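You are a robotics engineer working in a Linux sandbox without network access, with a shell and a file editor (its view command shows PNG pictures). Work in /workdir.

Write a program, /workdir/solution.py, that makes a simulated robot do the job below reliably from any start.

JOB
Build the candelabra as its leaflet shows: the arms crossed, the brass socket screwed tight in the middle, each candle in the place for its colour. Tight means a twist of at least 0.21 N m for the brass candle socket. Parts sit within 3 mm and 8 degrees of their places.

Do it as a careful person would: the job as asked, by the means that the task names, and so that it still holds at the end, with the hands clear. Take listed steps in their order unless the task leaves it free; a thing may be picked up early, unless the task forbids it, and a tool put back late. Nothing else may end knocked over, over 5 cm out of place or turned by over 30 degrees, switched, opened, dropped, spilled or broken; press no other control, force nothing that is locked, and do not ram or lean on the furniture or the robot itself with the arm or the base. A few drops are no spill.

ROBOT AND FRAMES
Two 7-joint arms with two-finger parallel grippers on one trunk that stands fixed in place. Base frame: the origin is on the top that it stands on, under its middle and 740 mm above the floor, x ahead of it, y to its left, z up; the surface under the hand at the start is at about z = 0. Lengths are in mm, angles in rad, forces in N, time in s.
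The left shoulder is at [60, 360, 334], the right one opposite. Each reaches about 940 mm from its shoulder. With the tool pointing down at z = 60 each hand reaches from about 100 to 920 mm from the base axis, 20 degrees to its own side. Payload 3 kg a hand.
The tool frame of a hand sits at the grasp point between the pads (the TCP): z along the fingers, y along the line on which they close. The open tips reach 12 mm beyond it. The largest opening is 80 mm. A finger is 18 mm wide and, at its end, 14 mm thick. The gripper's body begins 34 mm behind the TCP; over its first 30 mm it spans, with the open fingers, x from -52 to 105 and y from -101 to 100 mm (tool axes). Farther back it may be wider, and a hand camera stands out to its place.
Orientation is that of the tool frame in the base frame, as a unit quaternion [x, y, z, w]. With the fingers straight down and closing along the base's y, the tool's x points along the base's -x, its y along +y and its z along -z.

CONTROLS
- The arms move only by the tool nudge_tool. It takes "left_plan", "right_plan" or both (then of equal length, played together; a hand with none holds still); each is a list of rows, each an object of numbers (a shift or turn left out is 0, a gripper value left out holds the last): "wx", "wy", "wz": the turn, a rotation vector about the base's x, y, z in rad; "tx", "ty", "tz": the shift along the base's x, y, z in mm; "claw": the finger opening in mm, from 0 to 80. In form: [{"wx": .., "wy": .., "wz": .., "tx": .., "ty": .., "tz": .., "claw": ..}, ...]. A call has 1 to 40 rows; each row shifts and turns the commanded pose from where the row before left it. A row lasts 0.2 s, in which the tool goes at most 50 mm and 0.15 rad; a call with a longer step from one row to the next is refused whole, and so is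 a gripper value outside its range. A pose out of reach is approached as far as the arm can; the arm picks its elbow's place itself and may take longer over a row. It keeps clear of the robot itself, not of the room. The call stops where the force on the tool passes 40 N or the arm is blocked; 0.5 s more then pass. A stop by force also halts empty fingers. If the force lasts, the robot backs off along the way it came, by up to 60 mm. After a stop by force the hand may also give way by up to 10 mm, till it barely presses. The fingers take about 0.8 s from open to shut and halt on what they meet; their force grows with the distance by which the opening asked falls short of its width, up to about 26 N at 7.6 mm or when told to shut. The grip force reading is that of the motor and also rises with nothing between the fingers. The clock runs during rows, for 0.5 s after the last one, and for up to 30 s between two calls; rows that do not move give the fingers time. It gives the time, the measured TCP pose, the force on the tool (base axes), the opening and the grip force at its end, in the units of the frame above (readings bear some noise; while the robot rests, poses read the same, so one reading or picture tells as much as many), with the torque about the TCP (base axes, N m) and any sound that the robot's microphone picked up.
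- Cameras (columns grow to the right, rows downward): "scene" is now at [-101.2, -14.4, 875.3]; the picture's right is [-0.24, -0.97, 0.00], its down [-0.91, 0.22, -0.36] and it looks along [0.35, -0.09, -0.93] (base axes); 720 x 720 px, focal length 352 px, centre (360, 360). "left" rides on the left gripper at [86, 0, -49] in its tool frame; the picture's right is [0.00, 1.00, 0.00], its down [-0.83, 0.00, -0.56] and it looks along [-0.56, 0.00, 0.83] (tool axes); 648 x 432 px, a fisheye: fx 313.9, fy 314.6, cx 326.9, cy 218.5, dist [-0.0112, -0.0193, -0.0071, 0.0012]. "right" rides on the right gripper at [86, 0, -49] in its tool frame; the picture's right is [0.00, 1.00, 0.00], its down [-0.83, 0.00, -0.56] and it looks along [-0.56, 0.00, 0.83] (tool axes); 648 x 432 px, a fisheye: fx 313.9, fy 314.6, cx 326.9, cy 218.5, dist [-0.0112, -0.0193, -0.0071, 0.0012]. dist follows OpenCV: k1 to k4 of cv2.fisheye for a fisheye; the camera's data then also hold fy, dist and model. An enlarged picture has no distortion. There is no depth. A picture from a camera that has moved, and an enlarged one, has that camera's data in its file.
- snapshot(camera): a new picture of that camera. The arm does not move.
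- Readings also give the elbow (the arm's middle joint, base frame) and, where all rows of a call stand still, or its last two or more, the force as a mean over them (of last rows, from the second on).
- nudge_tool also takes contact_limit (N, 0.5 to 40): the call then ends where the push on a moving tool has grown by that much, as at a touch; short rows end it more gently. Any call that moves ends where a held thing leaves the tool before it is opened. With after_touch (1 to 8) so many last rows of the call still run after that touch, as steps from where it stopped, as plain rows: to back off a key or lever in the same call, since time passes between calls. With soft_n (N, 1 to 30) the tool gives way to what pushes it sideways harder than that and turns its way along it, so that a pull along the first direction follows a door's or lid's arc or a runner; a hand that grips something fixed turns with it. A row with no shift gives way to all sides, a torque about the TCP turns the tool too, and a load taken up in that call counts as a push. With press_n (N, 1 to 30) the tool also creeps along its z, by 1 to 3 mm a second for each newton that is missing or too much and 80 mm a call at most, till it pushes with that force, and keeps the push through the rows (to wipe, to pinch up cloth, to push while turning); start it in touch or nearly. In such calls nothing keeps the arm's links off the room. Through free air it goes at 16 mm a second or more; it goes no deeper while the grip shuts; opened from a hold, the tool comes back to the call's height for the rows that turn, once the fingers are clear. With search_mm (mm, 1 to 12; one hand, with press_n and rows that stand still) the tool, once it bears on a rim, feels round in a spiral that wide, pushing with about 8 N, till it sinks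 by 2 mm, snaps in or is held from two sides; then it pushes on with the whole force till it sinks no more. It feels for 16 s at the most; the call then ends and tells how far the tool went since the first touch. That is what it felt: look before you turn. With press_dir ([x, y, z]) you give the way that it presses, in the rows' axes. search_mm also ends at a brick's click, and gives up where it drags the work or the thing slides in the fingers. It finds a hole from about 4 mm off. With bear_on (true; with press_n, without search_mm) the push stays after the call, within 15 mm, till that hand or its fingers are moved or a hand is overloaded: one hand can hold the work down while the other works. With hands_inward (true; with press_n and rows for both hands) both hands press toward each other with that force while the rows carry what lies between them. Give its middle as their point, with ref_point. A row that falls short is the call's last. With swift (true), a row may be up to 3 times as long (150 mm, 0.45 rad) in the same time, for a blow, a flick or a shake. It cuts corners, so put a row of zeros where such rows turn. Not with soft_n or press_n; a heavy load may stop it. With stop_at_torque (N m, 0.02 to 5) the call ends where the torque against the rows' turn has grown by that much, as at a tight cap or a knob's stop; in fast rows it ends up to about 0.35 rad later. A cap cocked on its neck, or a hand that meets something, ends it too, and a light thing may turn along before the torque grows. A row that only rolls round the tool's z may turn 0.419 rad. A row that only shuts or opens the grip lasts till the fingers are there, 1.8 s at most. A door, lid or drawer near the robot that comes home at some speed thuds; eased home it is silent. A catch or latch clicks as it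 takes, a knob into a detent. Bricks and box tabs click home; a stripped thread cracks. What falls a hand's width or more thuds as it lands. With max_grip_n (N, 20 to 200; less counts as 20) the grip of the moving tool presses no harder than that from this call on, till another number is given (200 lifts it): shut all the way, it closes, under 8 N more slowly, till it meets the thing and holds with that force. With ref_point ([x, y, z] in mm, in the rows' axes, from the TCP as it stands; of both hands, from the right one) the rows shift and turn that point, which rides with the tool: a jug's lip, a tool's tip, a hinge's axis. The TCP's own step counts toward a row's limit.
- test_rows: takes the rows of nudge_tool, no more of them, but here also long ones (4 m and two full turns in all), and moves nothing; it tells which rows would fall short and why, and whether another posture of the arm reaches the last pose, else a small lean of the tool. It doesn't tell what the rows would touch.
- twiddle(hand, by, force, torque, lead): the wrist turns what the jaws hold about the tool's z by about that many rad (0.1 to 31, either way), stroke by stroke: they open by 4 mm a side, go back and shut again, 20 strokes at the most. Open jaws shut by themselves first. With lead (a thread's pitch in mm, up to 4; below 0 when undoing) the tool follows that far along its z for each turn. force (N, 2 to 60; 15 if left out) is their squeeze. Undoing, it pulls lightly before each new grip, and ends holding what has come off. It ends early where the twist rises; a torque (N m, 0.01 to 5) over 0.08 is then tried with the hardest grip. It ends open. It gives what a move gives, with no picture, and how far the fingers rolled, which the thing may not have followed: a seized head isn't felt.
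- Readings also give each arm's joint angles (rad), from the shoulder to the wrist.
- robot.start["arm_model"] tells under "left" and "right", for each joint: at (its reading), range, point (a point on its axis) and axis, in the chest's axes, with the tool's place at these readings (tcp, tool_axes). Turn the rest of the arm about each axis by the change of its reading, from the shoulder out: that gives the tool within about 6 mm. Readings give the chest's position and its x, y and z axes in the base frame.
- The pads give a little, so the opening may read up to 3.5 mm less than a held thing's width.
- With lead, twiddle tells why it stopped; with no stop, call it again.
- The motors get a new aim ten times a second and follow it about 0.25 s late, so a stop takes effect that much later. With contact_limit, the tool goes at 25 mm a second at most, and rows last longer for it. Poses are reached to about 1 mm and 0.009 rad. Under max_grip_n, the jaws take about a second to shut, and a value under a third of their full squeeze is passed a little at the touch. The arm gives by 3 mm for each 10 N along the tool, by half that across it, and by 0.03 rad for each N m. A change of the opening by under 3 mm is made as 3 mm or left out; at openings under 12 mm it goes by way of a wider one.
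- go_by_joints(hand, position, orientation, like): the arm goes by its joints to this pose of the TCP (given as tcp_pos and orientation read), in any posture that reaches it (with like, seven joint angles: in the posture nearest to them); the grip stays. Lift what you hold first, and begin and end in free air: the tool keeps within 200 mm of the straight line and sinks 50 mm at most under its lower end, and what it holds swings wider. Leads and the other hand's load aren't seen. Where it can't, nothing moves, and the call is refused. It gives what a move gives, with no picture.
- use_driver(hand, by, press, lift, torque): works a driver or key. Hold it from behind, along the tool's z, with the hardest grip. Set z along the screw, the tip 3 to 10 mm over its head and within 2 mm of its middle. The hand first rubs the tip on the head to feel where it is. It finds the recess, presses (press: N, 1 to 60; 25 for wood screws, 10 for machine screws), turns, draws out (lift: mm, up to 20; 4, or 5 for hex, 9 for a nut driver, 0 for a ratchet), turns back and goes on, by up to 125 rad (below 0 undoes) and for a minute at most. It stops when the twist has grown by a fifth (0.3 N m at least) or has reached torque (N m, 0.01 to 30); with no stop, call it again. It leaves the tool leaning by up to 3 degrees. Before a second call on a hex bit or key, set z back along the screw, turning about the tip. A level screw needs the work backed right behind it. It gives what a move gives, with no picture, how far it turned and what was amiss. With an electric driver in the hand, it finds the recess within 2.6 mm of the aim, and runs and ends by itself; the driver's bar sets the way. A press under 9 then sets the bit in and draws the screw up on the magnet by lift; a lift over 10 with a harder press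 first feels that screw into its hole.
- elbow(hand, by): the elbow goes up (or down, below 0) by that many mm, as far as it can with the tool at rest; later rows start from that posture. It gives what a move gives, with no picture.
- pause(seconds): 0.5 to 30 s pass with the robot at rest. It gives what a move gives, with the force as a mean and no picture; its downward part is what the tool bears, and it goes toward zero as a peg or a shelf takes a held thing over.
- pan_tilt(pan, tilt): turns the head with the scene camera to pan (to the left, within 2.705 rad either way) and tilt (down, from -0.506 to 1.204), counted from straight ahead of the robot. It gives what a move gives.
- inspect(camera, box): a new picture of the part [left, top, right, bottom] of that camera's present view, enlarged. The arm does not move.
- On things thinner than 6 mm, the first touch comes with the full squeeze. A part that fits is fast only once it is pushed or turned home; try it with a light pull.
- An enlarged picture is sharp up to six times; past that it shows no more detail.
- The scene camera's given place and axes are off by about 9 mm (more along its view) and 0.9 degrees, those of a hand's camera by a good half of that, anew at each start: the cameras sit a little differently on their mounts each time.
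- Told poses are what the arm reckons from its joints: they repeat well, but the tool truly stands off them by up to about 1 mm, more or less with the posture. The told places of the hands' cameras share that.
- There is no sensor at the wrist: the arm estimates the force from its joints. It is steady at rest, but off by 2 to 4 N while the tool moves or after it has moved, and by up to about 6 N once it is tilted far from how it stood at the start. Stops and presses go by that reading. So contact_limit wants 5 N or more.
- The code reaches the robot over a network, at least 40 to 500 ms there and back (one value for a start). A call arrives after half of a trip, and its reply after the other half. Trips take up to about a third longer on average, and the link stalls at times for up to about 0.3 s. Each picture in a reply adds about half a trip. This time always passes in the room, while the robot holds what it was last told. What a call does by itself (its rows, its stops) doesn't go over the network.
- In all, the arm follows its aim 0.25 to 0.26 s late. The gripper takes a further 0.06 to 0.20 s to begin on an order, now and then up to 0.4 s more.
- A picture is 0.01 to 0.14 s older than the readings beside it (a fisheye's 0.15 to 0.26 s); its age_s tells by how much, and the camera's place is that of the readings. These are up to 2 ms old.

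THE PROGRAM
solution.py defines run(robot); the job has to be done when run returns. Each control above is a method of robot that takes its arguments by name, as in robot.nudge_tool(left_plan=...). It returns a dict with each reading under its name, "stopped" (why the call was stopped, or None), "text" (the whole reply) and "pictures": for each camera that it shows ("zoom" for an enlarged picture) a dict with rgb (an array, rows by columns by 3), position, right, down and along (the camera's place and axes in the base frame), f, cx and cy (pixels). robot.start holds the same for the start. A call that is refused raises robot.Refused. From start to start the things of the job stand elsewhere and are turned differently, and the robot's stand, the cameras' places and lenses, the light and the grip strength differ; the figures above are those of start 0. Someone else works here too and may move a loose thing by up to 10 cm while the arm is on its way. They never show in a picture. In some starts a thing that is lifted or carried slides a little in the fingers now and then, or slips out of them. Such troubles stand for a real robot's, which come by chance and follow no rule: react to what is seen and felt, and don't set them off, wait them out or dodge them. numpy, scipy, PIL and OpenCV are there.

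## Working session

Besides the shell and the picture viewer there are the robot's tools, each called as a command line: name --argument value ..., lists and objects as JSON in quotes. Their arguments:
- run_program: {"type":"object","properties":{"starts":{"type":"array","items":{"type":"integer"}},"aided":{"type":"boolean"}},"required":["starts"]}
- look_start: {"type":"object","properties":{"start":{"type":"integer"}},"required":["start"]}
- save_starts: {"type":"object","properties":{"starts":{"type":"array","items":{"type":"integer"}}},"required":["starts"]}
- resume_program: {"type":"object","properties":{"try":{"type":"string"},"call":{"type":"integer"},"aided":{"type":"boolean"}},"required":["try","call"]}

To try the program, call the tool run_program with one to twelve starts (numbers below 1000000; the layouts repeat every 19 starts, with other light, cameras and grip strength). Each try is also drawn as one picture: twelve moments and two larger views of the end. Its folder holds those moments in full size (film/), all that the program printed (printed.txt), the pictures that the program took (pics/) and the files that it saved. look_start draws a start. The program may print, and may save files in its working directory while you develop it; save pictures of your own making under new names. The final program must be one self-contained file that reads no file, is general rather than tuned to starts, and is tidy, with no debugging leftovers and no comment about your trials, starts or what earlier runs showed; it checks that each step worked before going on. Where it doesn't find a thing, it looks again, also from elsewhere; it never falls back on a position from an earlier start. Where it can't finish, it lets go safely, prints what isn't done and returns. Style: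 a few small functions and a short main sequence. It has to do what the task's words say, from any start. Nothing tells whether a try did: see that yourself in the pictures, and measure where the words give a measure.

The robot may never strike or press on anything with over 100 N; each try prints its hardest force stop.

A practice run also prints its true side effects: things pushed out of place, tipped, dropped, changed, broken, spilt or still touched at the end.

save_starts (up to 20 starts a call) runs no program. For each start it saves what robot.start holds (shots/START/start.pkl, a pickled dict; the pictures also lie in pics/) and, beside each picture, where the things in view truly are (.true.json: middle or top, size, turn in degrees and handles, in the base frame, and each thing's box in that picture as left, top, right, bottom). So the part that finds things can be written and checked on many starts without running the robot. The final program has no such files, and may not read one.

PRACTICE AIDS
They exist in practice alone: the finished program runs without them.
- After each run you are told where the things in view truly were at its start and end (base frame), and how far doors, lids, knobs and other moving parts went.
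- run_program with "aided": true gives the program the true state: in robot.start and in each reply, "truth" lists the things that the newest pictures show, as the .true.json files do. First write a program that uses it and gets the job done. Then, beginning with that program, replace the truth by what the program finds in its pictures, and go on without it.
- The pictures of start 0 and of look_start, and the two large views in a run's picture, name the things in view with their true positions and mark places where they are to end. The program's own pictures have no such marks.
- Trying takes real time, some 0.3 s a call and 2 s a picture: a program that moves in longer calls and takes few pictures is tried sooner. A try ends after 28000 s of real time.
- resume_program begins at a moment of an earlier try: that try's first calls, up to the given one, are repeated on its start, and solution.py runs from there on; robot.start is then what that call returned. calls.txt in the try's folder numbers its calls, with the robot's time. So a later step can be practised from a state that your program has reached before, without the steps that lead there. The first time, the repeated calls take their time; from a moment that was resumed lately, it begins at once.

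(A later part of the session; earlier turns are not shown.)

```bash
cd /workdir; grep -vE "go_by|calibrate|PART|blob|tint|candles_in|claw=[1-9]" runs/013_start0/log.txt | sed 's/ T \[[^]]*\]//; s/ 0\. *0\. *0\. *\]/]/; s/  */ /g' | cut -c1-150 | head -150
```

```text
 130 0.0| CHECKPOINT 130 long arm
 137 185.9| fit locate LONG_ARM pic 137 [252.89 0.41 -0.05] yaw 3.028 lean 0.000 moved [-0.28 0.26 -0.05] seen 0.65
 138 187.3| nudge l rows=2 by=[ -0.28 0.26 -28.05 0. 0. -0. ] -> [253.5, -0.0, 36.1] F [0.3, -0.5, 1.2] gap 43.9 0.1 
 139 188.9| nudge l contact_limit=10 rows=5 by=[ 0. 0. -22. ] -> [253.9, -0.3, 14.0] F [1.1, -0.3, 0.9] gap 43.9 0.0 
 140 190.0| nudge l rows=1 by=[0 0 0 0 0 0] claw=0.0 -> [252.8, -0.4, 14.0] F [1.3, -0.3, 0.5] gap 27.0 25.9 
 141 191.7| nudge l rows=4 by=[ 0. 0. 45. ] -> [253.2, 0.2, 59.3] F [0.1, 0.0, -0.3] gap 0.0 18.2 STOPPED stopped in row 4 (left hand): the held thing
 141 191.7| PRINT Setback: the long arm slipped out of the fingers
 142 193.0| nudge l rows=4 by=[ 0. 0. 45. ] -> [252.7, 0.1, 103.9] F [1.1, -0.8, -1.4] gap 0.0 18.1 
 145 197.1| fit track_foot peg pic 145 [ 365.13 -227.68 -0.71] yaw 0.367 lean 0.000 moved [-0.12 0.02 -0.71] seen 0.58
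 218 290.6| fit locate LONG_ARM pic 218 [255.41 -0.41 0.33] yaw 3.068 lean 0.000 moved [ 0.82 -0.23 0.33] seen 0.71
 219 292.1| nudge l rows=2 by=[ 0.82 -0.23 -27.67 0. 0. -0.01] -> [256.1, -0.4, 36.5] F [1.3, -0.5, 1.1] gap 43.6 0.1 
 220 293.6| nudge l contact_limit=10 rows=5 by=[ 0. 0. -22. ] -> [255.7, -0.7, 14.5] F [0.2, 0.4, 1.2] gap 43.6 0.1 
 221 294.8| nudge l rows=1 by=[0 0 0 0 0 0] claw=0.0 -> [255.7, -0.7, 14.6] F [0.2, 0.3, 1.2] gap 26.6 26.2 
 222 296.1| nudge l rows=4 by=[ 0. 0. 45. ] -> [255.9, -0.4, 58.8] F [1.7, 0.7, -2.6] gap 26.6 26.2 
 225 299.8| fit measure_peg FOOT pic 225 [ 365.15 -227.7 0.15] yaw 0.367 lean 0.001 moved [ 0.03 -0.02 0.15] seen 0.17
 225 299.8| PRINT Setback: the place for the long arm is not where it was
 228 304.2| fit track_foot peg pic 228 [ 365.22 -227.98 -0.69] yaw 0.367 lean 0.000 moved [ 0.09 -0.3 -0.69] seen 0.25
 233 313.4| fit track_foot peg pic 233 [ 365.41 -227.31 -0.75] yaw 0.367 lean 0.000 moved [ 0.29 0.36 -0.75] seen 0.57
 239 324.9| nudge l rows=2 by=[ 0. 0. -38. ] -> [250.6, 79.1, 26.1] F [1.3, -0.1, -0.7] gap 26.6 25.8 
 240 326.9| nudge l contact_limit=6 rows=6 by=[ 0. 0. -13. ] -> [251.0, 79.8, 15.1] F [0.9, -0.1, -0.5] gap 26.6 26.5 STOPPED stopped in row 6 (left h
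 242 329.4| nudge l rows=4 by=[-0.69 -0.06 49.17 -0. 0. -0. ] -> [249.6, 79.4, 63.7] F [1.3, -0.9, -1.6] gap 39.6 0.1 
 317 423.1| fit locate LONG_ARM pic 317 [249.05 79.03 0.14] yaw 0.006 lean 0.000 moved [-0.32 -0.08 0.14] seen 0.57
 318 424.3| nudge l rows=2 by=[ -0.32 -0.08 -27.86 0. 0. -0. ] -> [249.5, 78.4, 36.6] F [0.6, 0.1, 0.1] gap 43.6 0.1 
 319 425.9| nudge l contact_limit=10 rows=5 by=[ 0. 0. -22. ] -> [249.7, 78.8, 14.2] F [0.7, -0.1, 0.4] gap 43.6 0.1 
 320 427.0| nudge l rows=1 by=[0 0 0 0 0 0] claw=0.0 -> [249.7, 78.8, 14.2] F [0.6, -0.1, 0.5] gap 27.0 25.5 
 321 428.4| nudge l rows=4 by=[ 0. 0. 45. ] -> [249.5, 79.0, 59.5] F [0.9, -1.5, -4.3] gap 27.0 25.6 
 324 433.7| fit measure_peg FOOT pic 324 [ 364.72 -227.53 0.07] yaw 0.378 lean 0.002 moved [-0.69 -0.21 0.07] seen 0.55
 325 435.4| nudge l rows=5 by=[ -1.38 -0.23 -46.94 0. 0. -0. ] -> [364.3, -227.5, 175.9] F [1.9, 1.1, -1.0] gap 26.6 26.4 
 326 435.4| fit measure_hold LONG_ARM pic 326 [ 363.93 -227.16 157.92] yaw -2.788 lean 0.001 moved [-0.2 0.06 -3.94] seen 0.45
 327 435.4| refine measure_peg FOOT [ 364.72 -227.54 0.23] yaw 0.381 lean 0.003 moved [ 0.01 -0.01 0.16] seen 0.56
 328 437.0| nudge l rows=3 by=[ 0.65 0.1 -21.33 -0. 0. 0.03] -> [364.8, -227.9, 154.8] F [0.9, 0.3, -0.5] gap 26.6 25.9 
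 329 437.9| nudge l rows=2 by=[-0.12 0.46 0. ] -> [364.8, -227.9, 154.7] F [1.0, 0.3, -0.4] gap 26.6 26.5 
 330 438.9| nudge l rows=2 by=[-0.12 0.46 0. ] -> [365.1, -226.7, 154.4] F [1.4, 0.2, -0.1] gap 26.6 26.0 
 331 439.9| nudge l rows=2 by=[-0.42 -0.74 0. ] -> [364.8, -227.7, 154.8] F [1.6, 0.4, -0.5] gap 26.6 26.4 
 332 444.2| nudge l contact_limit=7 rows=19 by=[ 0. 0. -46. ] -> [365.0, -227.6, 110.5] F [3.1, -1.9, 1.6] gap 26.6 26.2 
 334 447.4| nudge l rows=6 by=[ 0. 0. 74. ] -> [364.5, -227.6, 183.0] F [1.6, 1.9, -1.4] gap 40.0 0.1 
 335 447.4| fit put_on LONG_ARM pic 335 [ 365.29 -227.99 64.15] yaw -2.770 lean 0.006 moved [ 0.15 -0.59 0.42] seen 0.63
 335 447.4| CHECKPOINT 335 round bead
 340 453.9| fit locate ROUND_BEAD pic 340 [ 249.99 -153.28 -0.12] yaw 0.000 lean 0.000 moved [-0.61 0.1 -0.12] seen 0.81
 341 455.0| nudge l rows=2 by=[ -0.61 0.1 -28.12 ] -> [250.2, -153.5, 40.1] F [0.8, -1.4, 1.4] gap 49.0 0.1 
 342 456.6| nudge l contact_limit=10 rows=5 by=[ 0. 0. -22. ] -> [250.4, -153.4, 18.1] F [1.0, -0.9, 0.4] gap 49.0 0.1 
 343 457.6| nudge l rows=1 by=[0 0 0 0 0 0] claw=0.0 -> [250.4, -153.4, 18.0] F [1.0, -0.8, 0.3] gap 31.7 26.0 
 344 458.9| nudge l rows=4 by=[ 0. 0. 45. ] -> [250.0, -152.6, 62.3] F [2.2, -0.6, -0.8] gap 31.7 25.9 
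 347 462.6| fit measure_peg FOOT pic 347 [ 365.15 -227.4 -0.29] yaw 0.339 lean 0.001 moved [-0.26 -0.09 -0.29] seen 0.51
 348 464.4| nudge l rows=5 by=[ 0.14 0.06 -46.88 0. -0. -0. ] -> [365.4, -227.0, 180.2] F [1.1, 0.7, 1.7] gap 31.7 25.6 
 349 464.4| fit measure_hold ROUND_BEAD pic 349 [ 365.01 -226.46 161.92] yaw 0.627 lean 0.000 moved [ 0.21 0.52 -0.12] seen 0.76
 350 464.4| refine measure_peg FOOT [ 365.15 -227.42 -0.12] yaw 0.306 lean 0.001 moved [ 0. -0.02 0.17] seen 0.56
 351 466.1| nudge l rows=4 by=[ -0.27 -0.56 -25.5 -0. 0. -0. ] -> [365.3, -227.5, 154.6] F [1.7, -0.5, 2.5] gap 31.7 26.0 
 352 467.0| nudge l rows=2 by=[-0.02 -0.32 0. ] -> [365.1, -228.5, 154.3] F [2.2, -1.1, 2.0] gap 31.7 26.5 
 353 468.0| nudge l rows=2 by=[0.18 0.68 0. ] -> [365.0, -227.4, 154.5] F [1.8, -1.4, 1.2] gap 31.7 26.2 
 354 469.0| nudge l rows=2 by=[ 0.28 -0.42 0. ] -> [365.0, -227.4, 154.4] F [1.8, -1.4, 1.2] gap 31.7 26.1 
 355 473.7| nudge l contact_limit=7 rows=21 by=[ 0. 0. -50. ] -> [365.2, -227.8, 104.2] F [2.3, -1.3, -0.5] gap 31.7 26.5 
 357 476.8| nudge l rows=7 by=[ 0. 0. 78. ] -> [365.2, -227.2, 181.7] F [1.0, -1.1, -1.0] gap 44.6 0.1 
 358 476.8| fit put_on ROUND_BEAD pic 358 [ 365.13 -227.53 73.32] yaw 0.626 lean 0.002 moved [ 0.09 -0.07 0.93] seen 0.52
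 358 476.8| CHECKPOINT 358 short arm
 361 480.2| fit locate SHORT_ARM pic 361 [566.31 179.95 0.02] yaw 0.901 lean 0.000 moved [-0.38 -0.51 0.02] seen 0.57
 362 481.4| nudge l rows=2 by=[ -0.38 -0.51 -27.98 0. 0. -0. ] -> [566.3, 180.0, 35.8] F [1.6, -1.9, 0.4] gap 44.6 0.0 
 363 483.0| nudge l contact_limit=10 rows=5 by=[ 0. 0. -22. ] -> [565.5, 180.1, 14.1] F [1.4, -1.1, 0.6] gap 44.6 0.1 
 364 484.6| nudge l rows=1 by=[0 0 0 0 0 0] claw=0.0 -> [566.4, 179.9, 14.2] F [1.1, -0.5, 0.4] gap 27.4 26.3 
 365 486.0| nudge l rows=4 by=[ 0. 0. 45. ] -> [566.1, 180.1, 58.2] F [1.1, -1.1, -3.2] gap 27.4 25.6 
 368 489.9| fit measure_peg FOOT pic 368 [ 365.09 -227.81 -0.03] yaw 0.350 lean 0.002 moved [-0.33 -0.49 -0.03] seen 0.46
 369 491.7| nudge l rows=5 by=[ -0.42 -0.54 -46.82 0. -0. 0. ] -> [364.7, -227.7, 175.9] F [1.4, -0.4, -0.9] gap 27.4 25.9 
 370 491.7| fit measure_hold SHORT_ARM pic 370 [ 364.17 -227.26 161.94] yaw -1.202 lean 0.005 moved [ 0.2 0.37 -0.14] seen 0.64
 371 491.7| refine measure_peg FOOT [ 365.09 -227.79 0.02] yaw 0.326 lean 0.002 moved [0. 0.02 0.05] seen 0.49
 372 493.4| nudge l rows=4 by=[ -0.4 -0.08 -25.35 0. -0. -0.04] -> [364.9, -227.9, 151.0] F [2.1, -1.5, 0.6] gap 27.4 25.8 
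 373 494.4| nudge l rows=2 by=[-0.3 -0.04 0. ] -> [363.9, -227.7, 150.5] F [1.9, -2.1, 0.3] gap 27.4 25.3 
 374 495.4| nudge l rows=2 by=[ 0.7 -0.24 0. ] -> [364.8, -227.9, 151.3] F [1.8, -1.8, -0.8] gap 27.4 25.7 
 375 499.1| nudge l contact_limit=7 rows=16 by=[ 0. 0. -37.5 ] -> [365.2, -228.2, 114.0] F [0.0, -0.6, -0.2] gap 27.4 26.1 
 377 501.8| nudge l rows=6 by=[ 0. 0. 65.5 ] -> [364.4, -227.8, 179.5] F [2.0, -0.6, 0.2] gap 40.3 0.0 
 378 501.8| fit put_on SHORT_ARM pic 378 [ 364.86 -227.61 99.25] yaw -1.242 lean 0.003 moved [-0.07 -0.09 0.73] seen 0.54
 378 501.8| CHECKPOINT 378 brass collar
 382 506.2| fit locate COLLAR pic 382 [513.43 -45.05 0.16] yaw 0.000 lean 0.000 moved [-0.63 0.37 0.16] seen 0.88
 383 507.4| nudge l rows=2 by=[ -0.63 0.37 -27.84 ] -> [513.3, -45.4, 35.8] F [1.5, -1.7, 0.6] gap 40.3 0.0 
 384 509.0| nudge l contact_limit=10 rows=5 by=[ 0. 0. -22. ] -> [513.1, -45.1, 13.8] F [1.7, -0.5, 0.4] gap 40.3 0.1 
 385 510.1| nudge l rows=1 by=[0 0 0 0 0 0] claw=0.0 -> [513.2, -45.1, 13.9] F [1.8, -0.7, 0.6] gap 21.6 25.5 
 386 511.5| nudge l rows=4 by=[ 0. 0. 45. ] -> [512.8, -45.1, 58.9] F [1.9, -0.5, -1.8] gap 21.6 25.9 
 389 515.4| fit measure_peg FOOT pic 389 [ 365.06 -227.83 -0.2 ] yaw 0.363 lean 0.002 moved [-0.35 -0.51 -0.2 ] seen 0.36
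 390 517.1| nudge l rows=5 by=[ -0.52 -0.35 -47.26 0. 0. -0. ] -> [365.3, -227.5, 175.6] F [0.1, 0.0, 0.1] gap 21.6 26.1 
 391 517.1| fit measure_hold COLLAR pic 391 [ 365.44 -228.15 161.49] yaw -0.941 lean 0.002 moved [ 0.63 -0.74 -0.55] seen 0.56
 392 517.1| refine measure_peg FOOT [ 365.06 -227.79 -0.25] yaw 0.356 lean 0.002 moved [-0. 0.03 -0.05] seen 0.41
 393 518.8| nudge l rows=4 by=[ -0.94 0.88 -25.2 -0. -0. 0. ] -> [364.1, -226.6, 150.4] F [0.6, -1.1, -0.2] gap 21.6 26.1 
 394 521.8| nudge l contact_limit=7 rows=12 by=[ 0. 0. -28.5 ] -> [364.4, -226.7, 122.0] F [0.1, -0.3, 0.6] gap 21.6 26.5 
 396 525.0| nudge l rows=5 by=[ 0. 0. 56.5 ] -> [363.4, -226.9, 177.8] F [0.6, 0.7, -1.6] gap 35.6 0.1 
 397 525.0| fit put_on COLLAR pic 397 [ 364.15 -227.02 108.52] yaw -0.941 lean 0.002 moved [-0.61 0.67 1.27] seen 0.73
 397 525.0| CHECKPOINT 397 drip pan
 402 530.5| fit locate PAN pic 402 [ 178.86 -147.42 0.02] yaw 0.000 lean 0.000 moved [-0.34 0.6 0.02] seen 0.81
 403 531.6| nudge l rows=2 by=[ -0.34 0.6 -27.98 ] -> [178.9, -147.4, 36.3] F [0.9, -2.1, 0.9] gap 61.6 0.1 
 404 533.1| nudge l contact_limit=10 rows=5 by=[ 0. 0. -22. ] -> [179.1, -147.5, 14.2] F [0.9, -1.2, 0.5] gap 61.6 0.1 
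 405 534.6| nudge l rows=1 by=[0 0 0 0 0 0] claw=0.0 -> [179.1, -147.5, 14.2] F [0.7, -1.2, 0.7] gap 44.6 25.9 
 406 536.0| nudge l rows=4 by=[ 0. 0. 45. ] -> [178.9, -147.7, 59.4] F [0.5, -0.6, -1.3] gap 44.6 25.7 
 409 539.0| fit measure_peg FOOT pic 409 [ 365.05 -227.87 -0.01] yaw 0.359 lean 0.002 moved [-0.36 -0.56 -0.01] seen 0.40
 410 540.8| nudge l rows=5 by=[ -0.11 -0.61 -46.82 0. -0. 0. ] -> [365.3, -228.4, 176.5] F [-0.3, 0.7, -0.3] gap 44.6 25.9 
 411 540.8| fit measure_hold PAN pic 411 [ 365.41 -228.44 162.1 ] yaw 0.104 lean 0.001 moved [ 0.67 -0.14 -0.31] seen 0.73
 412 540.8| refine measure_peg FOOT [ 365.06 -227.89 0.06] yaw 0.350 lean 0.003 moved [ 0.01 -0.01 0.07] seen 0.41
 413 542.5| nudge l rows=4 by=[ -0.51 0.5 -25.13 0. 0. -0. ] -> [364.5, -227.3, 150.9] F [2.1, 0.0, 0.5] gap 44.6 26.5 
 414 543.5| nudge l rows=2 by=[ 0.29 -0.13 0. ] -> [364.5, -227.2, 151.0] F [2.0, -0.1, 0.5] gap 44.6 25.7 
 415 544.4| nudge l rows=2 by=[ 0.29 -0.23 0. ] -> [364.9, -227.5, 150.8] F [2.0, 0.2, 0.2] gap 44.6 26.0 
 416 546.4| nudge l contact_limit=7 rows=7 by=[ 0. 0. -16.5 ] -> [364.9, -227.7, 134.6] F [1.8, -0.2, 0.4] gap 44.6 26.2 
 418 548.7| nudge l rows=4 by=[ 0. 0. 44.5 ] -> [364.9, -227.6, 178.2] F [1.9, -0.4, -2.3] gap 58.0 0.0 
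 419 548.7| fit put_on PAN pic 419 [ 365. -227.79 120.21] yaw 0.104 lean 0.001 moved [-0.18 -0.3 0.65] seen 0.74
 419 548.7| CHECKPOINT 419 brass socket
 424 557.0| fit locate BRASS_SOCKET pic 424 [343.53 331.22 15. ] yaw 0.211 lean 1.571 moved [-5.6 -7. -0. ] seen 0.00
 424 557.0| PRINT Setback: the brass socket is not where it was
 425 558.5| nudge l rows=4 by=[-0.32 0.22 45.17 ] -> [374.5, 346.1, 112.2] F [-0.5, -1.4, -2.3] gap 45.7 0.0 
 428 564.4| fit track_foot peg pic 428 [ 365.11 -227.85 -0.67] yaw 0.367 lean 0.000 moved [-0.3 -0.53 -0.67] seen 0.38
 473 619.1| fit locate BRASS_SOCKET pic 473 [368.36 449.56 14.23] yaw -0.636 lean 1.571 moved [ 0.29 -0.1 -0.77] seen 0.66
 474 620.3| nudge l rows=2 by=[ 0.32 -0.07 -28.77 ] -> [390.5, 433.5, 38.6] F [1.2, -1.9, 2.0] gap 45.7 0.3 
 475 621.8| nudge l contact_limit=10 rows=5 by=[ 0. 0. -22. ] -> [390.5, 433.6, 16.7] F [2.2, -1.0, 2.5] gap 45.7 0.1 
 476 622.8| nudge l rows=1 by=[0 0 0 0 0 0] claw=0.0 -> [390.5, 433.6, 16.6] F [2.1, -1.1, 2.6] gap 29.5 26.0 
 477 624.3| nudge l rows=4 by=[ 0. 0. 45. ] -> [390.2, 433.2, 61.5] F [2.1, -2.5, -1.4] gap 29.5 26.2 
 480 631.6| nudge l rows=2 by=[ 0. 0. -38. ] -> [392.5, 399.2, 39.5] F [-1.5, -2.1, 1.9] gap 29.5 26.1 
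 481 633.7| nudge l contact_limit=6 rows=6 by=[ 0. 0. -13. ] -> [393.2, 399.5, 27.3] F [-1.2, -2.1, 3.1] gap 29.5 26.1 STOPPED stopped in row 6 (left 
 483 636.4| nudge l rows=4 by=[-0.66 -0.18 50.14 -0. 0. 0. ] -> [391.3, 398.9, 77.0] F [-0.9, -1.7, -0.7] gap 41.8 0.1 
 488 641.9| fit locate BRASS_SOCKET pic 488 [390.41 400.79 -0.03] yaw 2.880 lean 0.000 moved [ 0.41 0.79 -0.03] seen 0.77
 489 643.0| nudge l rows=2 by=[ 0.41 0.79 -28.03 ] -> [390.4, 401.1, 51.3] F [2.2, -0.9, -0.7] gap 45.7 0.0 
 490 644.6| nudge l contact_limit=10 rows=5 by=[ 0. 0. -22. ] -> [390.2, 400.7, 28.5] F [1.4, 0.4, -0.1] gap 45.7 0.1 
 491 646.2| nudge l rows=1 by=[0 0 0 0 0 0] claw=0.0 -> [390.2, 400.8, 28.6] F [0.2, 0.6, 0.5] gap 29.5 25.8 
 492 647.6| nudge l rows=4 by=[ 0. 0. 45. ] -> [389.9, 401.2, 73.8] F [0.6, -0.2, -0.4] gap 29.5 25.1 
 496 653.0| fit measure_peg FOOT pic 496 [ 365.02 -227.76 -0.24] yaw 0.363 lean 0.001 moved [-0.09 0.08 -0.24] seen 0.37
 497 654.7| nudge l rows=5 by=[ -0.3 0.08 -47.37 -0. 0. -0. ] -> [364.7, -228.0, 190.5] F [1.4, -0.2, 0.4] gap 29.5 25.7 
 498 654.7| fit measure_hold BRASS_SOCKET pic 498 [ 365.29 -228.19 162.09] yaw 2.985 lean 0.004 moved [ 0.45 -0.2 -0.2 ] seen 0.81
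 499 654.7| refine measure_peg FOOT [ 365. -227.77 -0.09] yaw 0.350 lean 0.002 moved [-0.02 -0.01 0.15] seen 0.32
 500 656.4| nudge l rows=4 by=[ -0.56 0.4 -25.4 0. -0. -0. ] -> [364.7, -228.1, 164.9] F [2.5, -0.1, -0.7] gap 29.5 26.4 
 501 657.4| nudge l rows=2 by=[-0.45 0.72 0. ] -> [363.8, -226.8, 164.8] F [2.5, -0.3, -1.0] gap 29.5 25.3 
 502 658.3| nudge l rows=2 by=[ 0.45 -0.58 0. ] -> [364.3, -227.5, 165.1] F [1.7, 0.2, -1.5] gap 29.5 26.0 
 503 660.0| nudge l contact_limit=7 rows=6 by=[ 0. 0. -13.5 ] -> [364.1, -227.2, 156.4] F [1.3, 0.6, 1.4] gap 29.5 25.6 STOPPED stopped in row 6 (left
 503 660.0| CHECKPOINT 503 screw
 503 660.0| real 730 cpu 47
```

```bash
cd /workdir; wc -l src/* dev/* solution.py 2>/dev/null; cat solution.py; cat src/a_head.py src/b_shapes.py
```

```text
      86 src/a_head.py
     113 src/b_shapes.py
     139 src/c_vision.py
     131 src/d_arms.py
      98 src/e_hand.py
      86 src/f_parts.py
     209 src/g_cell.py
     117 src/h_work.py
     178 src/i_survey.py
      35 src/j_calibrate.py
      56 src/k_main.py
       0 dev/__pycache__
    4798 dev/a.png
   17515 dev/b.png
      27 dev/ba1.py
      28 dev/ba2.py
    3433 dev/brass.pkl
      21 dev/cal.py
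      43 dev/dims.py
      68 dev/ex.py
      33 dev/geo.py
      47 dev/kin.py
      16 dev/load.py
       1 dev/m0.npy
   10731 dev/m0.png
       1 dev/m1.npy
   11678 dev/m1.png
   12179 dev/m2.png
    1646 dev/m3.png
       1 dev/mL0.npy
       1 dev/mR0.npy
       2 dev/mR1.npy
       1 dev/mR17.npy
       2 dev/mR4.npy
      10 dev/mont.py
      18 dev/prof.py
       8 dev/prof2.py
       7 dev/prof3.py
      17 dev/rep.py
       8 dev/rep2.py
      15 dev/t1.py
      12 dev/t10.py
      16 dev/t2.py
       7 dev/t3.py
      21 dev/t4.py
      32 dev/t5.py
      10 dev/t6.py
      19 dev/t7.py
      20 dev/t8.py
      21 dev/t9.py
       8 dev/tr.py
     105 dev/wrap.py
      10 solution.py
   63884 total
import sys; sys.path.insert(0,'/workdir/dev')
import wrap; from wrap import say,keep,draw,describe,checkpoint,restore
globals().update({k:v for k,v in wrap.G.items() if not k.startswith('__')})
def main(robot):
    cell=restore(robot,'012_start0',130)
    for seat in STEPS[1:7]:
        checkpoint(cell,seat.kind.name)
        persist(cell,fill,seat)
    checkpoint(cell,'screw')
run=wrap.guarded(main)
"""Builds the candelabra of the leaflet with two arms and their hand cameras.

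Lengths are in mm, angles in rad. A pose is a 4 x 4 matrix in the base frame.
"""
from collections import Counter
from dataclasses import dataclass
from itertools import accumulate, product

import cv2
import numpy as np
from numpy.linalg import inv, norm
from scipy.optimize import least_squares
from scipy.sparse.csgraph import dijkstra
from scipy.spatial.distance import cdist
from scipy.spatial.transform import Rotation


class Setback(Exception):
    """A step went wrong in a way that another try may mend."""


class Refusal(Setback):
    """The robot would not carry out a call."""


# ---------------------------------------------------------------- geometry

def pose(at=(0, 0, 0), axes=np.eye(3)):
    result = np.eye(4)
    result[:3, :3], result[:3, 3] = axes, at
    return result


def turn(vector):
    return Rotation.from_rotvec(vector).as_matrix()


def about(axis, angle):
    """Rotation matrices about x (0), y (1) or z (2), for one angle or many."""
    i, j = (axis + 1) % 3, (axis + 2) % 3
    result = np.zeros(np.shape(angle) + (3, 3))
    result[..., axis, axis] = 1
    result[..., i, i] = result[..., j, j] = np.cos(angle)
    result[..., j, i], result[..., i, j] = np.sin(angle), -np.sin(angle)
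    return result


def upright(at, yaw=0.0):
    return pose(at, about(2, yaw))


def shifted(frame, by):
    return pose(frame[:3, 3] + by, frame[:3, :3])


def raised(frame, by):
    return shifted(frame, (0, 0, by))


def carry(frame, points):
    return np.asarray(points) @ frame[:3, :3].T + frame[:3, 3]


def yaw_of(frame):
    return np.arctan2(frame[1, 0], frame[0, 0])


def lean_of(frame):
    return np.arccos(np.clip(frame[2, 2], -1, 1))


def unit(vectors):
    return vectors / np.maximum(norm(vectors, axis=-1, keepdims=True), 1e-9)


def difference(start, end):
    """The shift and the rotation vector that take one pose to another."""
    return np.r_[end[:3, 3] - start[:3, 3], Rotation.from_matrix(end[:3, :3] @ start[:3, :3].T).as_rotvec()]


def grid(reach, step):
    """Offsets on a lattice; reach and step hold one value for each axis."""
    axes = [s * np.arange(-round(r / s), round(r / s) + 1) for r, s in np.broadcast(reach, step)]
    return np.stack(np.meshgrid(*axes), -1).reshape(-1, len(axes))


# ---------------------------------------------------------------- shapes of the parts

def ring(radius, z):
    """Points and tangents of a level circle."""
    angle = np.linspace(0, 2 * np.pi, int(np.clip(4 * radius, 24, 60)), endpoint=False)
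    c, s = np.cos(angle), np.sin(angle)
    return np.c_[radius * c, radius * s, z + 0 * c], np.c_[-s, c, 0 * c]


def line(start, end):
    count = int(np.clip(norm(end - start), 8, 30))
    return np.linspace(start, end, count + 4)[2:-2], np.tile(unit(end - start), (count, 1))


def joined(edges):
    return tuple(map(np.vstack, zip(*edges)))


class Turned:
    """A round solid. Outside and bore are profiles of (radius, height); rims are its sharp circles."""

    def __init__(self, outside, rims, bore=((0, 0),)):
        self.outside, self.bore = np.array(outside, float).T, np.array(bore, float).T
        self.rims = joined([ring(*rim) for rim in rims])

    def holds(self, points):
        radius, z = norm(points[..., :2], axis=-1), points[..., 2]
        outer = np.interp(z, *self.outside[::-1], left=0, right=0)
        return (radius < outer - 0.15) & (radius > np.interp(z, *self.bore[::-1]) - 0.01)

    def edges(self, eye):
        """The rims, and the outline where the lines of sight graze the solid."""
        z = np.linspace(*self.outside[1, [0, -1]], 26)[1:-1]
        below, radius, above = (np.interp(z + dz, *self.outside[::-1]) for dz in (-0.01, 0, 0.01))
        slope = (above - below) / 0.02
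        cosine = (radius + slope * (eye[2] - z)) / max(norm(eye[:2]), 1e-6)
        z, radius, slope, cosine = (np.tile(v[abs(cosine) < 1], 2) for v in (z, radius, slope, cosine))
        angle = np.arctan2(eye[1], eye[0]) + np.arccos(cosine) * np.repeat([1, -1], len(z) // 2)
        points = np.c_[radius * np.cos(angle), radius * np.sin(angle), z]
        tangents = unit(np.cross(np.c_[np.cos(angle), np.sin(angle), -slope], eye - points))
        return joined([self.rims, (points, tangents)])


class Block:
    """A box around the z axis. Only the edges of its top are looked for."""

    def __init__(self, length, width, bottom, top):
        self.low, self.high = np.array([-length / 2, -width / 2, bottom]), np.array([length / 2, width / 2, top])
        corners = self.high * np.array([(1, 1, 1), (-1, 1, 1), (-1, -1, 1), (1, -1, 1)])
        self.lines = joined(map(line, corners, np.roll(corners, 1, 0)))

    def holds(self, points):
        return ((points > self.low + 0.05) & (points < self.high - 0.05)).all(-1)

    def edges(self, eye):
        return self.lines


class Sheet:
    """A leaning sheet that stands on the y axis. Its bottom edge and the lower part of its sides are looked for."""

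    def __init__(self, width, slant):
        left = np.array([0, width / 2, 0])
        self.lines = joined([line(left, 0 * left), line(-left, 0 * left), line(left, left + slant / 2), line(-left, slant / 2 - left)])

    def holds(self, points):
        return np.zeros(points.shape[:-1], bool)

    def edges(self, eye):
        return self.lines


class Compound:
    """Solids in a row, each given with its place along x."""

    def __init__(self, *pieces):
        self.pieces = [(solid, np.array([x, 0, 0])) for solid, x in pieces]

    def holds(self, points):
        return np.any([solid.holds(points - at) for solid, at in self.pieces], 0)

    def edges(self, eye):
        found = [(solid.edges(eye - at), at) for solid, at in self.pieces]
        return joined([(points + at, tangents) for (points, tangents), at in found])


def socket_shape(cup, mouth):
    return Turned([(11.5, 0), (11.5, 3), (8, 6), (8, 11), (cup - 0.9, 15), (cup, 19), (cup, 36.3), (cup + 1, 38.5), (cup + 1, 40)],
                  [(11.5, 0), (11.5, 3), (8, 6), (4.2, 0), (cup - 0.9, 15), (cup + 1, 40), (mouth, 40)],
                  [(4.2, 0), (4.2, 14), (0, 14.1), (0, 18), (mouth - 1, 18.1), (mouth - 1, 38), (mouth, 40)])


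def bead_shape(face, belly, height):
    z = np.linspace(0, height, 13)
    radius = np.sqrt(belly ** 2 - (belly ** 2 - face ** 2) * (2 * z / height - 1) ** 2)
    return Turned(np.c_[radius, z], product((face, 6.33), (0, height)), [(6.33, 0)])


def arm_shape(reach):
    return Compound((HUB, 0), (Block(9.7, 9.7, 5, 9), 0), (Block(2 * reach, 10.6, 0, 8.3), 0), (ARM_END, reach), (ARM_END, -reach))


BASE = Turned([(54.7, 0), (54.7, 5.7), (46, 11), (44.2, 13.6), (20, 22), (14, 26), (15, 29.5)], [(54.7, 5.7), (44.25, 13.6), (15, 29.5)])
THREAD = Turned([(3.98, 120), (3.98, 132.3), (3, 134)], [(3, 134)])
HUB = Turned([(13.96, 0), (13.96, 9)], [(13.96, 0), (13.96, 9)])
PIN = Turned([(3.96, 3), (3.96, 14.3), (2.8, 16)], [(2.8, 16)])
ARM_END = Turned([(12, 0), (12, 8.2), (11.3, 9), (3.96, 9.01), (3.96, 23.3), (2.8, 25)], [(11.9, 0), (11.55, 8.6), (2.8, 25)])
DISH = Turned([(22.9, 0), (22.9, 9)], [(22.92, 9), (21.57, 9), (4.54, 3)], [(4.5, 0), (4.5, 3), (21.6, 3.5), (21.6, 9)])
RING = Turned([(11.9, 0), (11.9, 11.5), (11.45, 12)], [(11.87, 0.2), (11.44, 12), (6.81, 12)], [(6.4, 11.5), (6.81, 12)])
TAPER = Turned([(10.5, 0), (10.5, 78), (4, 89), (0.6, 90), (0.6, 98)], [(10.5, 0), (10.5, 78)])
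STEM = Compound((Block(8.82, 8.82, 29.5, 119.5), 0), (THREAD, 0))
SLANT = np.array([160, 0, 277])
LEAFLET = Sheet(425, SLANT)
```

```bash
cd /workdir; cat src/c_vision.py src/d_arms.py
```

```text
# ---------------------------------------------------------------- fitting shapes to pictures

class View:
    """A picture with its camera; mount is the camera's true pose in its told one."""

    def __init__(self, picture, mount):
        axes = np.column_stack([picture['right'], picture['down'], picture['along']])
        self.told = pose(picture['position'], Rotation.from_matrix(axes).as_matrix())
        self.frame = self.told @ mount
        self.eye = self.frame[:3, 3]
        self.rgb = picture['rgb']
        self.focus = np.array([picture['f'], picture.get('fy', picture['f'])])
        self.centre = np.array([picture['cx'], picture['cy']])
        self.fisheye = picture['dist'] if picture.get('model') == 'fisheye' else None
        self.blurs = {}

    def bent(self, angle):
        """Distance from the picture's centre, in focal lengths, of a ray at this angle."""
        if self.fisheye is None:
            return np.tan(np.minimum(angle, 1.5))
        return angle * (1 + sum(k * angle ** (2 * n + 2) for n, k in enumerate(self.fisheye)))

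    def project(self, points):
        local = (points - self.eye) @ self.frame[:3, :3]
        if self.fisheye is None:
            return self.centre + self.focus * local[..., :2] / np.maximum(local[..., 2:], 1)
        angle = np.arctan2(norm(local[..., :2], axis=-1, keepdims=True), local[..., 2:])
        return self.centre + self.focus * unit(local[..., :2]) * self.bent(np.minimum(angle, 1.35))

    def rays(self, pixels):
        flat = (pixels - self.centre) / self.focus
        angles = np.linspace(0, 1.35, 2000)
        angle = np.interp(norm(flat, axis=-1, keepdims=True), self.bent(angles), angles)
        return np.concatenate([unit(flat) * np.sin(angle), np.cos(angle)], -1) @ self.frame[:3, :3].T

    def on_level(self, pixels, z):
        rays = self.rays(pixels)
        return self.eye + rays * (z - self.eye[2]) / np.minimum(rays[..., 2:], -0.02)

    def shows(self, pixels):
        return ((pixels > 2) & (pixels < np.array(self.rgb.shape[1::-1]) - 3)).all(-1)

    def pixels_per_mm(self, point):
        return self.focus[0] / norm(point - self.eye)

    def edge_map(self, blur):
        """The structure tensor (xx, xy, yy) of the colours, scaled to the height of a step."""
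        blur = round(max(blur, 0.8), 1)
        if blur not in self.blurs:
            smooth = cv2.GaussianBlur(self.rgb.astype(np.float32), (0, 0), blur) * (1.25 * np.hypot(blur, 0.8))
            dx, dy = (cv2.Sobel(smooth, -1, a, 1 - a, ksize=1) for a in (1, 0))
            self.blurs[blur] = np.dstack([(a * b).mean(2) for a, b in ((dx, dx), (dx, dy), (dy, dy))])
        return self.blurs[blur]

    def contrast(self, pixels, normals, blur):
        """Height of the step in colour across the normals, less that along them."""
        maps = pixels.astype(np.float32)
        xx, xy, yy = cv2.split(cv2.remap(self.edge_map(blur), maps, None, cv2.INTER_LINEAR))
        nx, ny = normals[..., 0], normals[..., 1]
        across = np.maximum(xx * nx * nx + 2 * xy * nx * ny + yy * ny * ny, 0)
        return np.maximum(np.sqrt(across) - 1.5 * np.sqrt(np.maximum(xx + yy - across, 0)), 0)


def model_edges(shape, frame, view):
    """The shape's edges that the view shows: points, tangents, pixels and normals in the picture."""
    eye = carry(inv(frame), view.eye)
    points, tangents = shape.edges(eye)
    hidden = shape.holds(points[:, None] + np.geomspace(0.6, 90, 24)[:, None] * unit(eye - points)[:, None]).any(1)
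    points, tangents = carry(frame, points[~hidden]), tangents[~hidden] @ frame[:3, :3].T
    pixels = view.project(points)
    along = unit(view.project(points + 0.01 * tangents) - pixels)
    keep = view.shows(pixels)
    return points[keep], tangents[keep], pixels[keep], along[keep, ::-1] * (1, -1)


def likely_poses(shape, frames, view, offsets, blur_mm, count):
    """The few shifted frames whose edges fall best on edges of the picture."""
    peaks = []
    for frame in frames:
        points, _, _, normals = model_edges(shape, frame, view)
        if len(points) < 12:
            continue
        every = slice(None, None, len(points) // 120 + 1)
        blur = blur_mm * view.pixels_per_mm(frame[:3, 3])
        contrast = np.vstack([view.contrast(view.project(points[every] + some[:, None]), normals[every], blur)
                              for some in np.array_split(offsets, len(offsets) // 4000 + 1)])
        score = (contrast / (contrast + 15)).mean(1)
        for _ in range(count):
            best = score.argmax()
            peaks.append((score[best], shifted(frame, offsets[best])))
            score[norm(offsets - offsets[best], axis=1) <= 3 * blur_mm] = -1
    return [frame for score, frame in sorted(peaks, key=lambda peak: -peak[0])[:count] if score > 0]


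def edge_residuals(shape, frame, view, window):
    """For each model edge: its distance from the nearest strong edge, and how a move changes that."""
    points, tangents, pixels, normals = model_edges(shape, frame, view)
    if not len(points):
        return np.zeros(0), np.zeros((0, 6))
    scale = view.pixels_per_mm(frame[:3, 3])
    width = max(window * scale, 2)
    steps = np.linspace(-width, width, 25)
    contrast = view.contrast(pixels[:, None] + steps[:, None] * normals[:, None], normals[:, None], 0.12 * scale)
    before, here, after = contrast[:, :-2], contrast[:, 1:-1], contrast[:, 2:]
    merit = np.sqrt(here) * np.exp(-(steps[1:-1] / width) ** 2) * ((here >= before) & (here >= after) & (here > 6))
    pick = np.arange(len(points)), merit.argmax(1)
    bend = np.minimum(before - 2 * here + after, -1e-6)[pick]
    found = steps[pick[1] + 1] + (steps[1] - steps[0]) * np.clip(0.5 * (before - after)[pick] / bend, -1, 1)
    planes = unit(np.cross(view.rays(pixels + found[:, None] * normals), tangents))
    distance = np.where(merit[pick] > 0, ((points - view.eye) * planes).sum(1), 99)
    return distance, np.hstack([planes, np.cross(points - frame[:3, 3], planes)])


def refine(shape, frame, views, slack, axes=np.eye(3), windows=(0.9, 0.7, 0.5, 0.4, 0.4)):
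    """Moves the frame till its edges fit. Slack tells how far it may shift along and turn about the axes."""
    freedom = np.kron(np.eye(2), axes) * slack
    grain = max(1.0, 4 / min(view.pixels_per_mm(frame[:3, 3]) for view in views))
    moved, weight = np.zeros(6), np.zeros(1)
    for window in grain * np.array(windows):
        distance, slope = map(np.concatenate, zip(*(edge_residuals(shape, frame, v, window) for v in views)))
        if len(distance) < 12:
            return frame, 0.0
        slope, step = slope @ freedom, np.zeros(6)
        for _ in range(3):
            weight = 1 / (1 + ((distance + slope @ step) / (0.4 * window)) ** 2) ** 2
            trust = weight / 0.3 ** 2
            step = -np.linalg.solve((slope.T * trust) @ slope + np.eye(6), slope.T @ (trust * distance) + moved)
        moved += step
        change = freedom @ step
        frame = pose(frame[:3, 3] + change[:3], turn(change[3:]) @ frame[:3, :3])
    return frame, weight.mean()


def fit(shape, frames, view, offsets, slack, axes=np.eye(3), blur_mm=0.4):
    """Searches the offsets from the frames for the shape. Gives its pose and the share of its edges seen."""
    found = [refine(shape, frame, [view], slack, axes) for frame in likely_poses(shape, frames, view, offsets, blur_mm, 3)]
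    return max(found, key=lambda result: result[1], default=(frames[0], 0.0))


# ---------------------------------------------------------------- the arms and the room they need

SIDES = {'right': -1, 'left': 1}
LOWEST = np.array([-2.862, -1.728, -2.862, 0.105, -2.862, -0.576, -3.648])
HIGHEST = np.array([2.862, 1.728, 2.862, 3.037, 2.862, 3.124, 2.077])
PARKED = np.array([-0.95, -0.5, 0, 2.35, 0, 0.3, 0])
SHOULDER, UPPER_ARM, FOREARM, WRIST = np.array([(60, -360, 334), (82.5, 0, 316), (-82.5, 0, 384), (-88, 0, 207)])


def chain(start, end, radius, count):
    """Balls in a row. Bodies are given as balls: x, y, z and radius."""
    return np.c_[np.linspace(start, end, count), np.full(count, radius)]


def placed(frame, balls):
    centres = balls[:, :3] @ np.swapaxes(frame[..., :3, :3], -1, -2) + frame[..., None, :3, 3]
    return np.concatenate([centres, np.broadcast_to(balls[:, 3:], centres.shape[:-1] + (1,))], -1)


def clearance(balls, obstacles):
    """The least gap to the obstacles, for one body or for each of many."""
    flat = balls.reshape(-1, 4)
    gaps = (cdist(flat[:, :3], obstacles[:, :3]) - obstacles[:, 3]).min(1) - flat[:, 3]
    return gaps.reshape(balls.shape[:-1]).min(-1)


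FAR = 1e7
TABLE = np.array([(300, 0, -FAR, FAR)])
TRUNK = np.vstack([chain((0, 0, 20), (0, 0, 800), 42, 22), [(40, 0, 80, 42)]]
                  + [chain((60, y, 30), (60, y, 250), 76, 6) for y in (-360, 360)]
                  + [chain((-20, y - 30, 40), (-20, y + 30, 40), 85, 2) for y in (-360, 360)]
                  + [chain((85, y - 35, -15), (85, y + 35, -15), 50, 3) for y in (-360, 360)])
PALM = np.vstack([chain((0, -87, -51), (0, 87, -51), 17, 13), chain((0, -78, -82), (0, 78, -82), 28, 7),
                  [(94, 0, -65, 21), (60, 0, -84, 14), (0, 60, -140, 32), (0, -60, -140, 32)],
                  chain((-42, -7, -56), (-42, 7, -56), 13, 2), [(-38, 0, -76, 20)],
                  chain((0, 0, -140), (0, 0, -215), 48, 3)])


def fingers(gap):
    return np.array([(0, side * (gap / 2 + out), z, radius) for side in (-1, 1)
                     for out, z, radius in ((7, 5, 10), (8, -7, 11), (16, -24, 13))])


def pointing(heading, tilt=0.0):
    """Tool axes: the camera looks toward the heading, and the fingers lean that way by the tilt."""
    return about(2, heading) @ about(1, -tilt) @ np.diag([-1, 1, -1])


def forward(side, q):
    """The tool's pose and the arm's balls for one set of joint angles or for many."""
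    mirror = np.array([1, -SIDES[side], 1])
    turns = list(accumulate((about(axis, q[..., n]) for n, axis in enumerate((2, 1, 2, 1, 2, 1, 2))), np.matmul))
    elbow = SHOULDER + turns[2] @ UPPER_ARM
    wrist = elbow + turns[3] @ FOREARM
    tool = np.zeros(q.shape[:-1] + (4, 4)) + np.eye(4)
    tool[..., :3, :3], tool[..., :3, 3] = turns[6] * np.outer(mirror, mirror), (wrist + turns[5] @ WRIST) * mirror
    links = [(elbow, 95), (wrist, 60), (wrist + 75 * turns[5][..., 1], 50), (wrist - 75 * turns[5][..., 1], 50)]
    links += [(wrist + turns[3] @ (0, 0, -back), 72) for back in (110, 200, 290)]
    links += [(SHOULDER + turns[2] @ (0, 0, up), 85) for up in (110, 220)]
    return tool, np.stack([np.insert(centre * mirror, 3, radius, -1) for centre, radius in links], -2)


def inverse(side, tool):
    """All joint angles that reach a tool pose, in fine steps of the last joint."""
    mirror = np.array([1, -SIDES[side], 1])
    q7 = np.arange(LOWEST[6], HIGHEST[6], 0.02)
    hand = tool[:3, :3] * np.outer(mirror, mirror) @ about(2, -q7)
    span = tool[:3, 3] * mirror - hand @ WRIST - SHOULDER
    upper, fore = norm(UPPER_ARM), norm(FOREARM)
    with np.errstate(invalid='ignore'):
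        q4 = np.arccos(((span ** 2).sum(1) - upper ** 2 - fore ** 2) / (2 * upper * fore))
        q4 += np.arctan2(UPPER_ARM[0], UPPER_ARM[2]) - np.arctan2(FOREARM[0], FOREARM[2])
        in_forearm, in_hand = about(1, -q4) @ UPPER_ARM + FOREARM, np.einsum('nji,nj->ni', hand, span)
        roll = np.arcsin(-in_hand[:, 1] / in_forearm[:, 0])
    found = []
    for q5, sign in product((roll, np.pi - roll), (1, -1)):
        q6 = np.arctan2(in_forearm[:, 0] * np.cos(q5), in_forearm[:, 2]) - np.arctan2(in_hand[:, 0], in_hand[:, 2])
        arm = hand @ about(1, -q6) @ about(2, -q5) @ about(1, -q4)
        found.append(np.c_[np.arctan2(sign * arm[:, 1, 2], sign * arm[:, 0, 2]), sign * np.arccos(np.clip(arm[:, 2, 2], -1, 1)),
                           np.arctan2(sign * arm[:, 2, 1], -sign * arm[:, 2, 0]), q4, q5, q6, q7])
    q = (np.vstack(found) - LOWEST) % (2 * np.pi) + LOWEST
    return q[((q > LOWEST + 0.04) & (q < HIGHEST - 0.04)).all(1)]


def posture(side, tool, obstacles, near=None):
    """The easiest clear joint angles for a tool pose, with their strain; infinite strain if there are none."""
    q = inverse(side, tool)
    strain = 5 * np.maximum(0.35 - np.minimum(q - LOWEST, HIGHEST - q), 0).sum(1)
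    strain += 0.4 * abs(q[:, [2, 4]]).sum(1) + 0.1 * abs(q[:, 6]) + 3 * np.maximum(1 - q[:, 3], 0)
    merit = strain if near is None else strain + 2 * abs(q - near).sum(1)
    few = np.argsort(merit)[:36:3]
    if len(few):
        arm = forward(side, q[few])[1]
        for n in few[(clearance(arm, obstacles) > 8) & (arm[:, 0, 2] > 330)]:
            return q[n], strain[n]
    return None, np.inf


def route(side, start, goal, obstacles, load):
    """The quickest clear way between two postures, as postures between which the joints go straight."""
    def room(q):
        tool, arm = forward(side, q)
        return clearance(np.concatenate([arm, placed(tool, np.vstack([PALM, load]))], -2), obstacles)

    stops = [start, goal] + [np.array([swing, 0, 0, 2.0, 0, 1.15, roll]) for swing in (-0.9, 0, 0.9) for roll in (-2, 0)]
    for q in (start, goal):
        tool = forward(side, q)[0]
        for lift in (50, 110, 180, 280):
            q = posture(side, raised(tool, lift), obstacles, q)[0]
            if q is None:
                break
            stops.append(q)
    chance = np.random.default_rng(0)
    detours = np.clip(chance.choice(stops, 60) + chance.normal(0, 0.4, (60, 7)), LOWEST + 0.2, HIGHEST - 0.2)
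    stops = stops[:2] + [q for q in stops[2:] if room(q) > 8]
    usual, stops = len(stops), np.vstack([stops, detours[room(detours) > 25]])
    need = np.minimum(room(stops) - 3, 20)
    toll = np.where(np.arange(len(stops)) < usual, 0.3, 1.5)
    lengths = cdist(stops, stops, 'chebyshev') + toll + toll[:, None]
    while True:
        before, way = dijkstra(lengths, indices=0, return_predecessors=True)[1], [1]
        while way[0] > 0:
            way.insert(0, before[way[0]])
        if way[0] < 0:
            raise Setback('no clear way for the %s arm' % side)
        for a, b in zip(way, way[1:]):
            if room(np.linspace(stops[a], stops[b], int(lengths[a, b] / 0.07))).min() < min(need[a], need[b]):
                lengths[a, b] = lengths[b, a] = 0
                break
        else:
            return stops[way]
```

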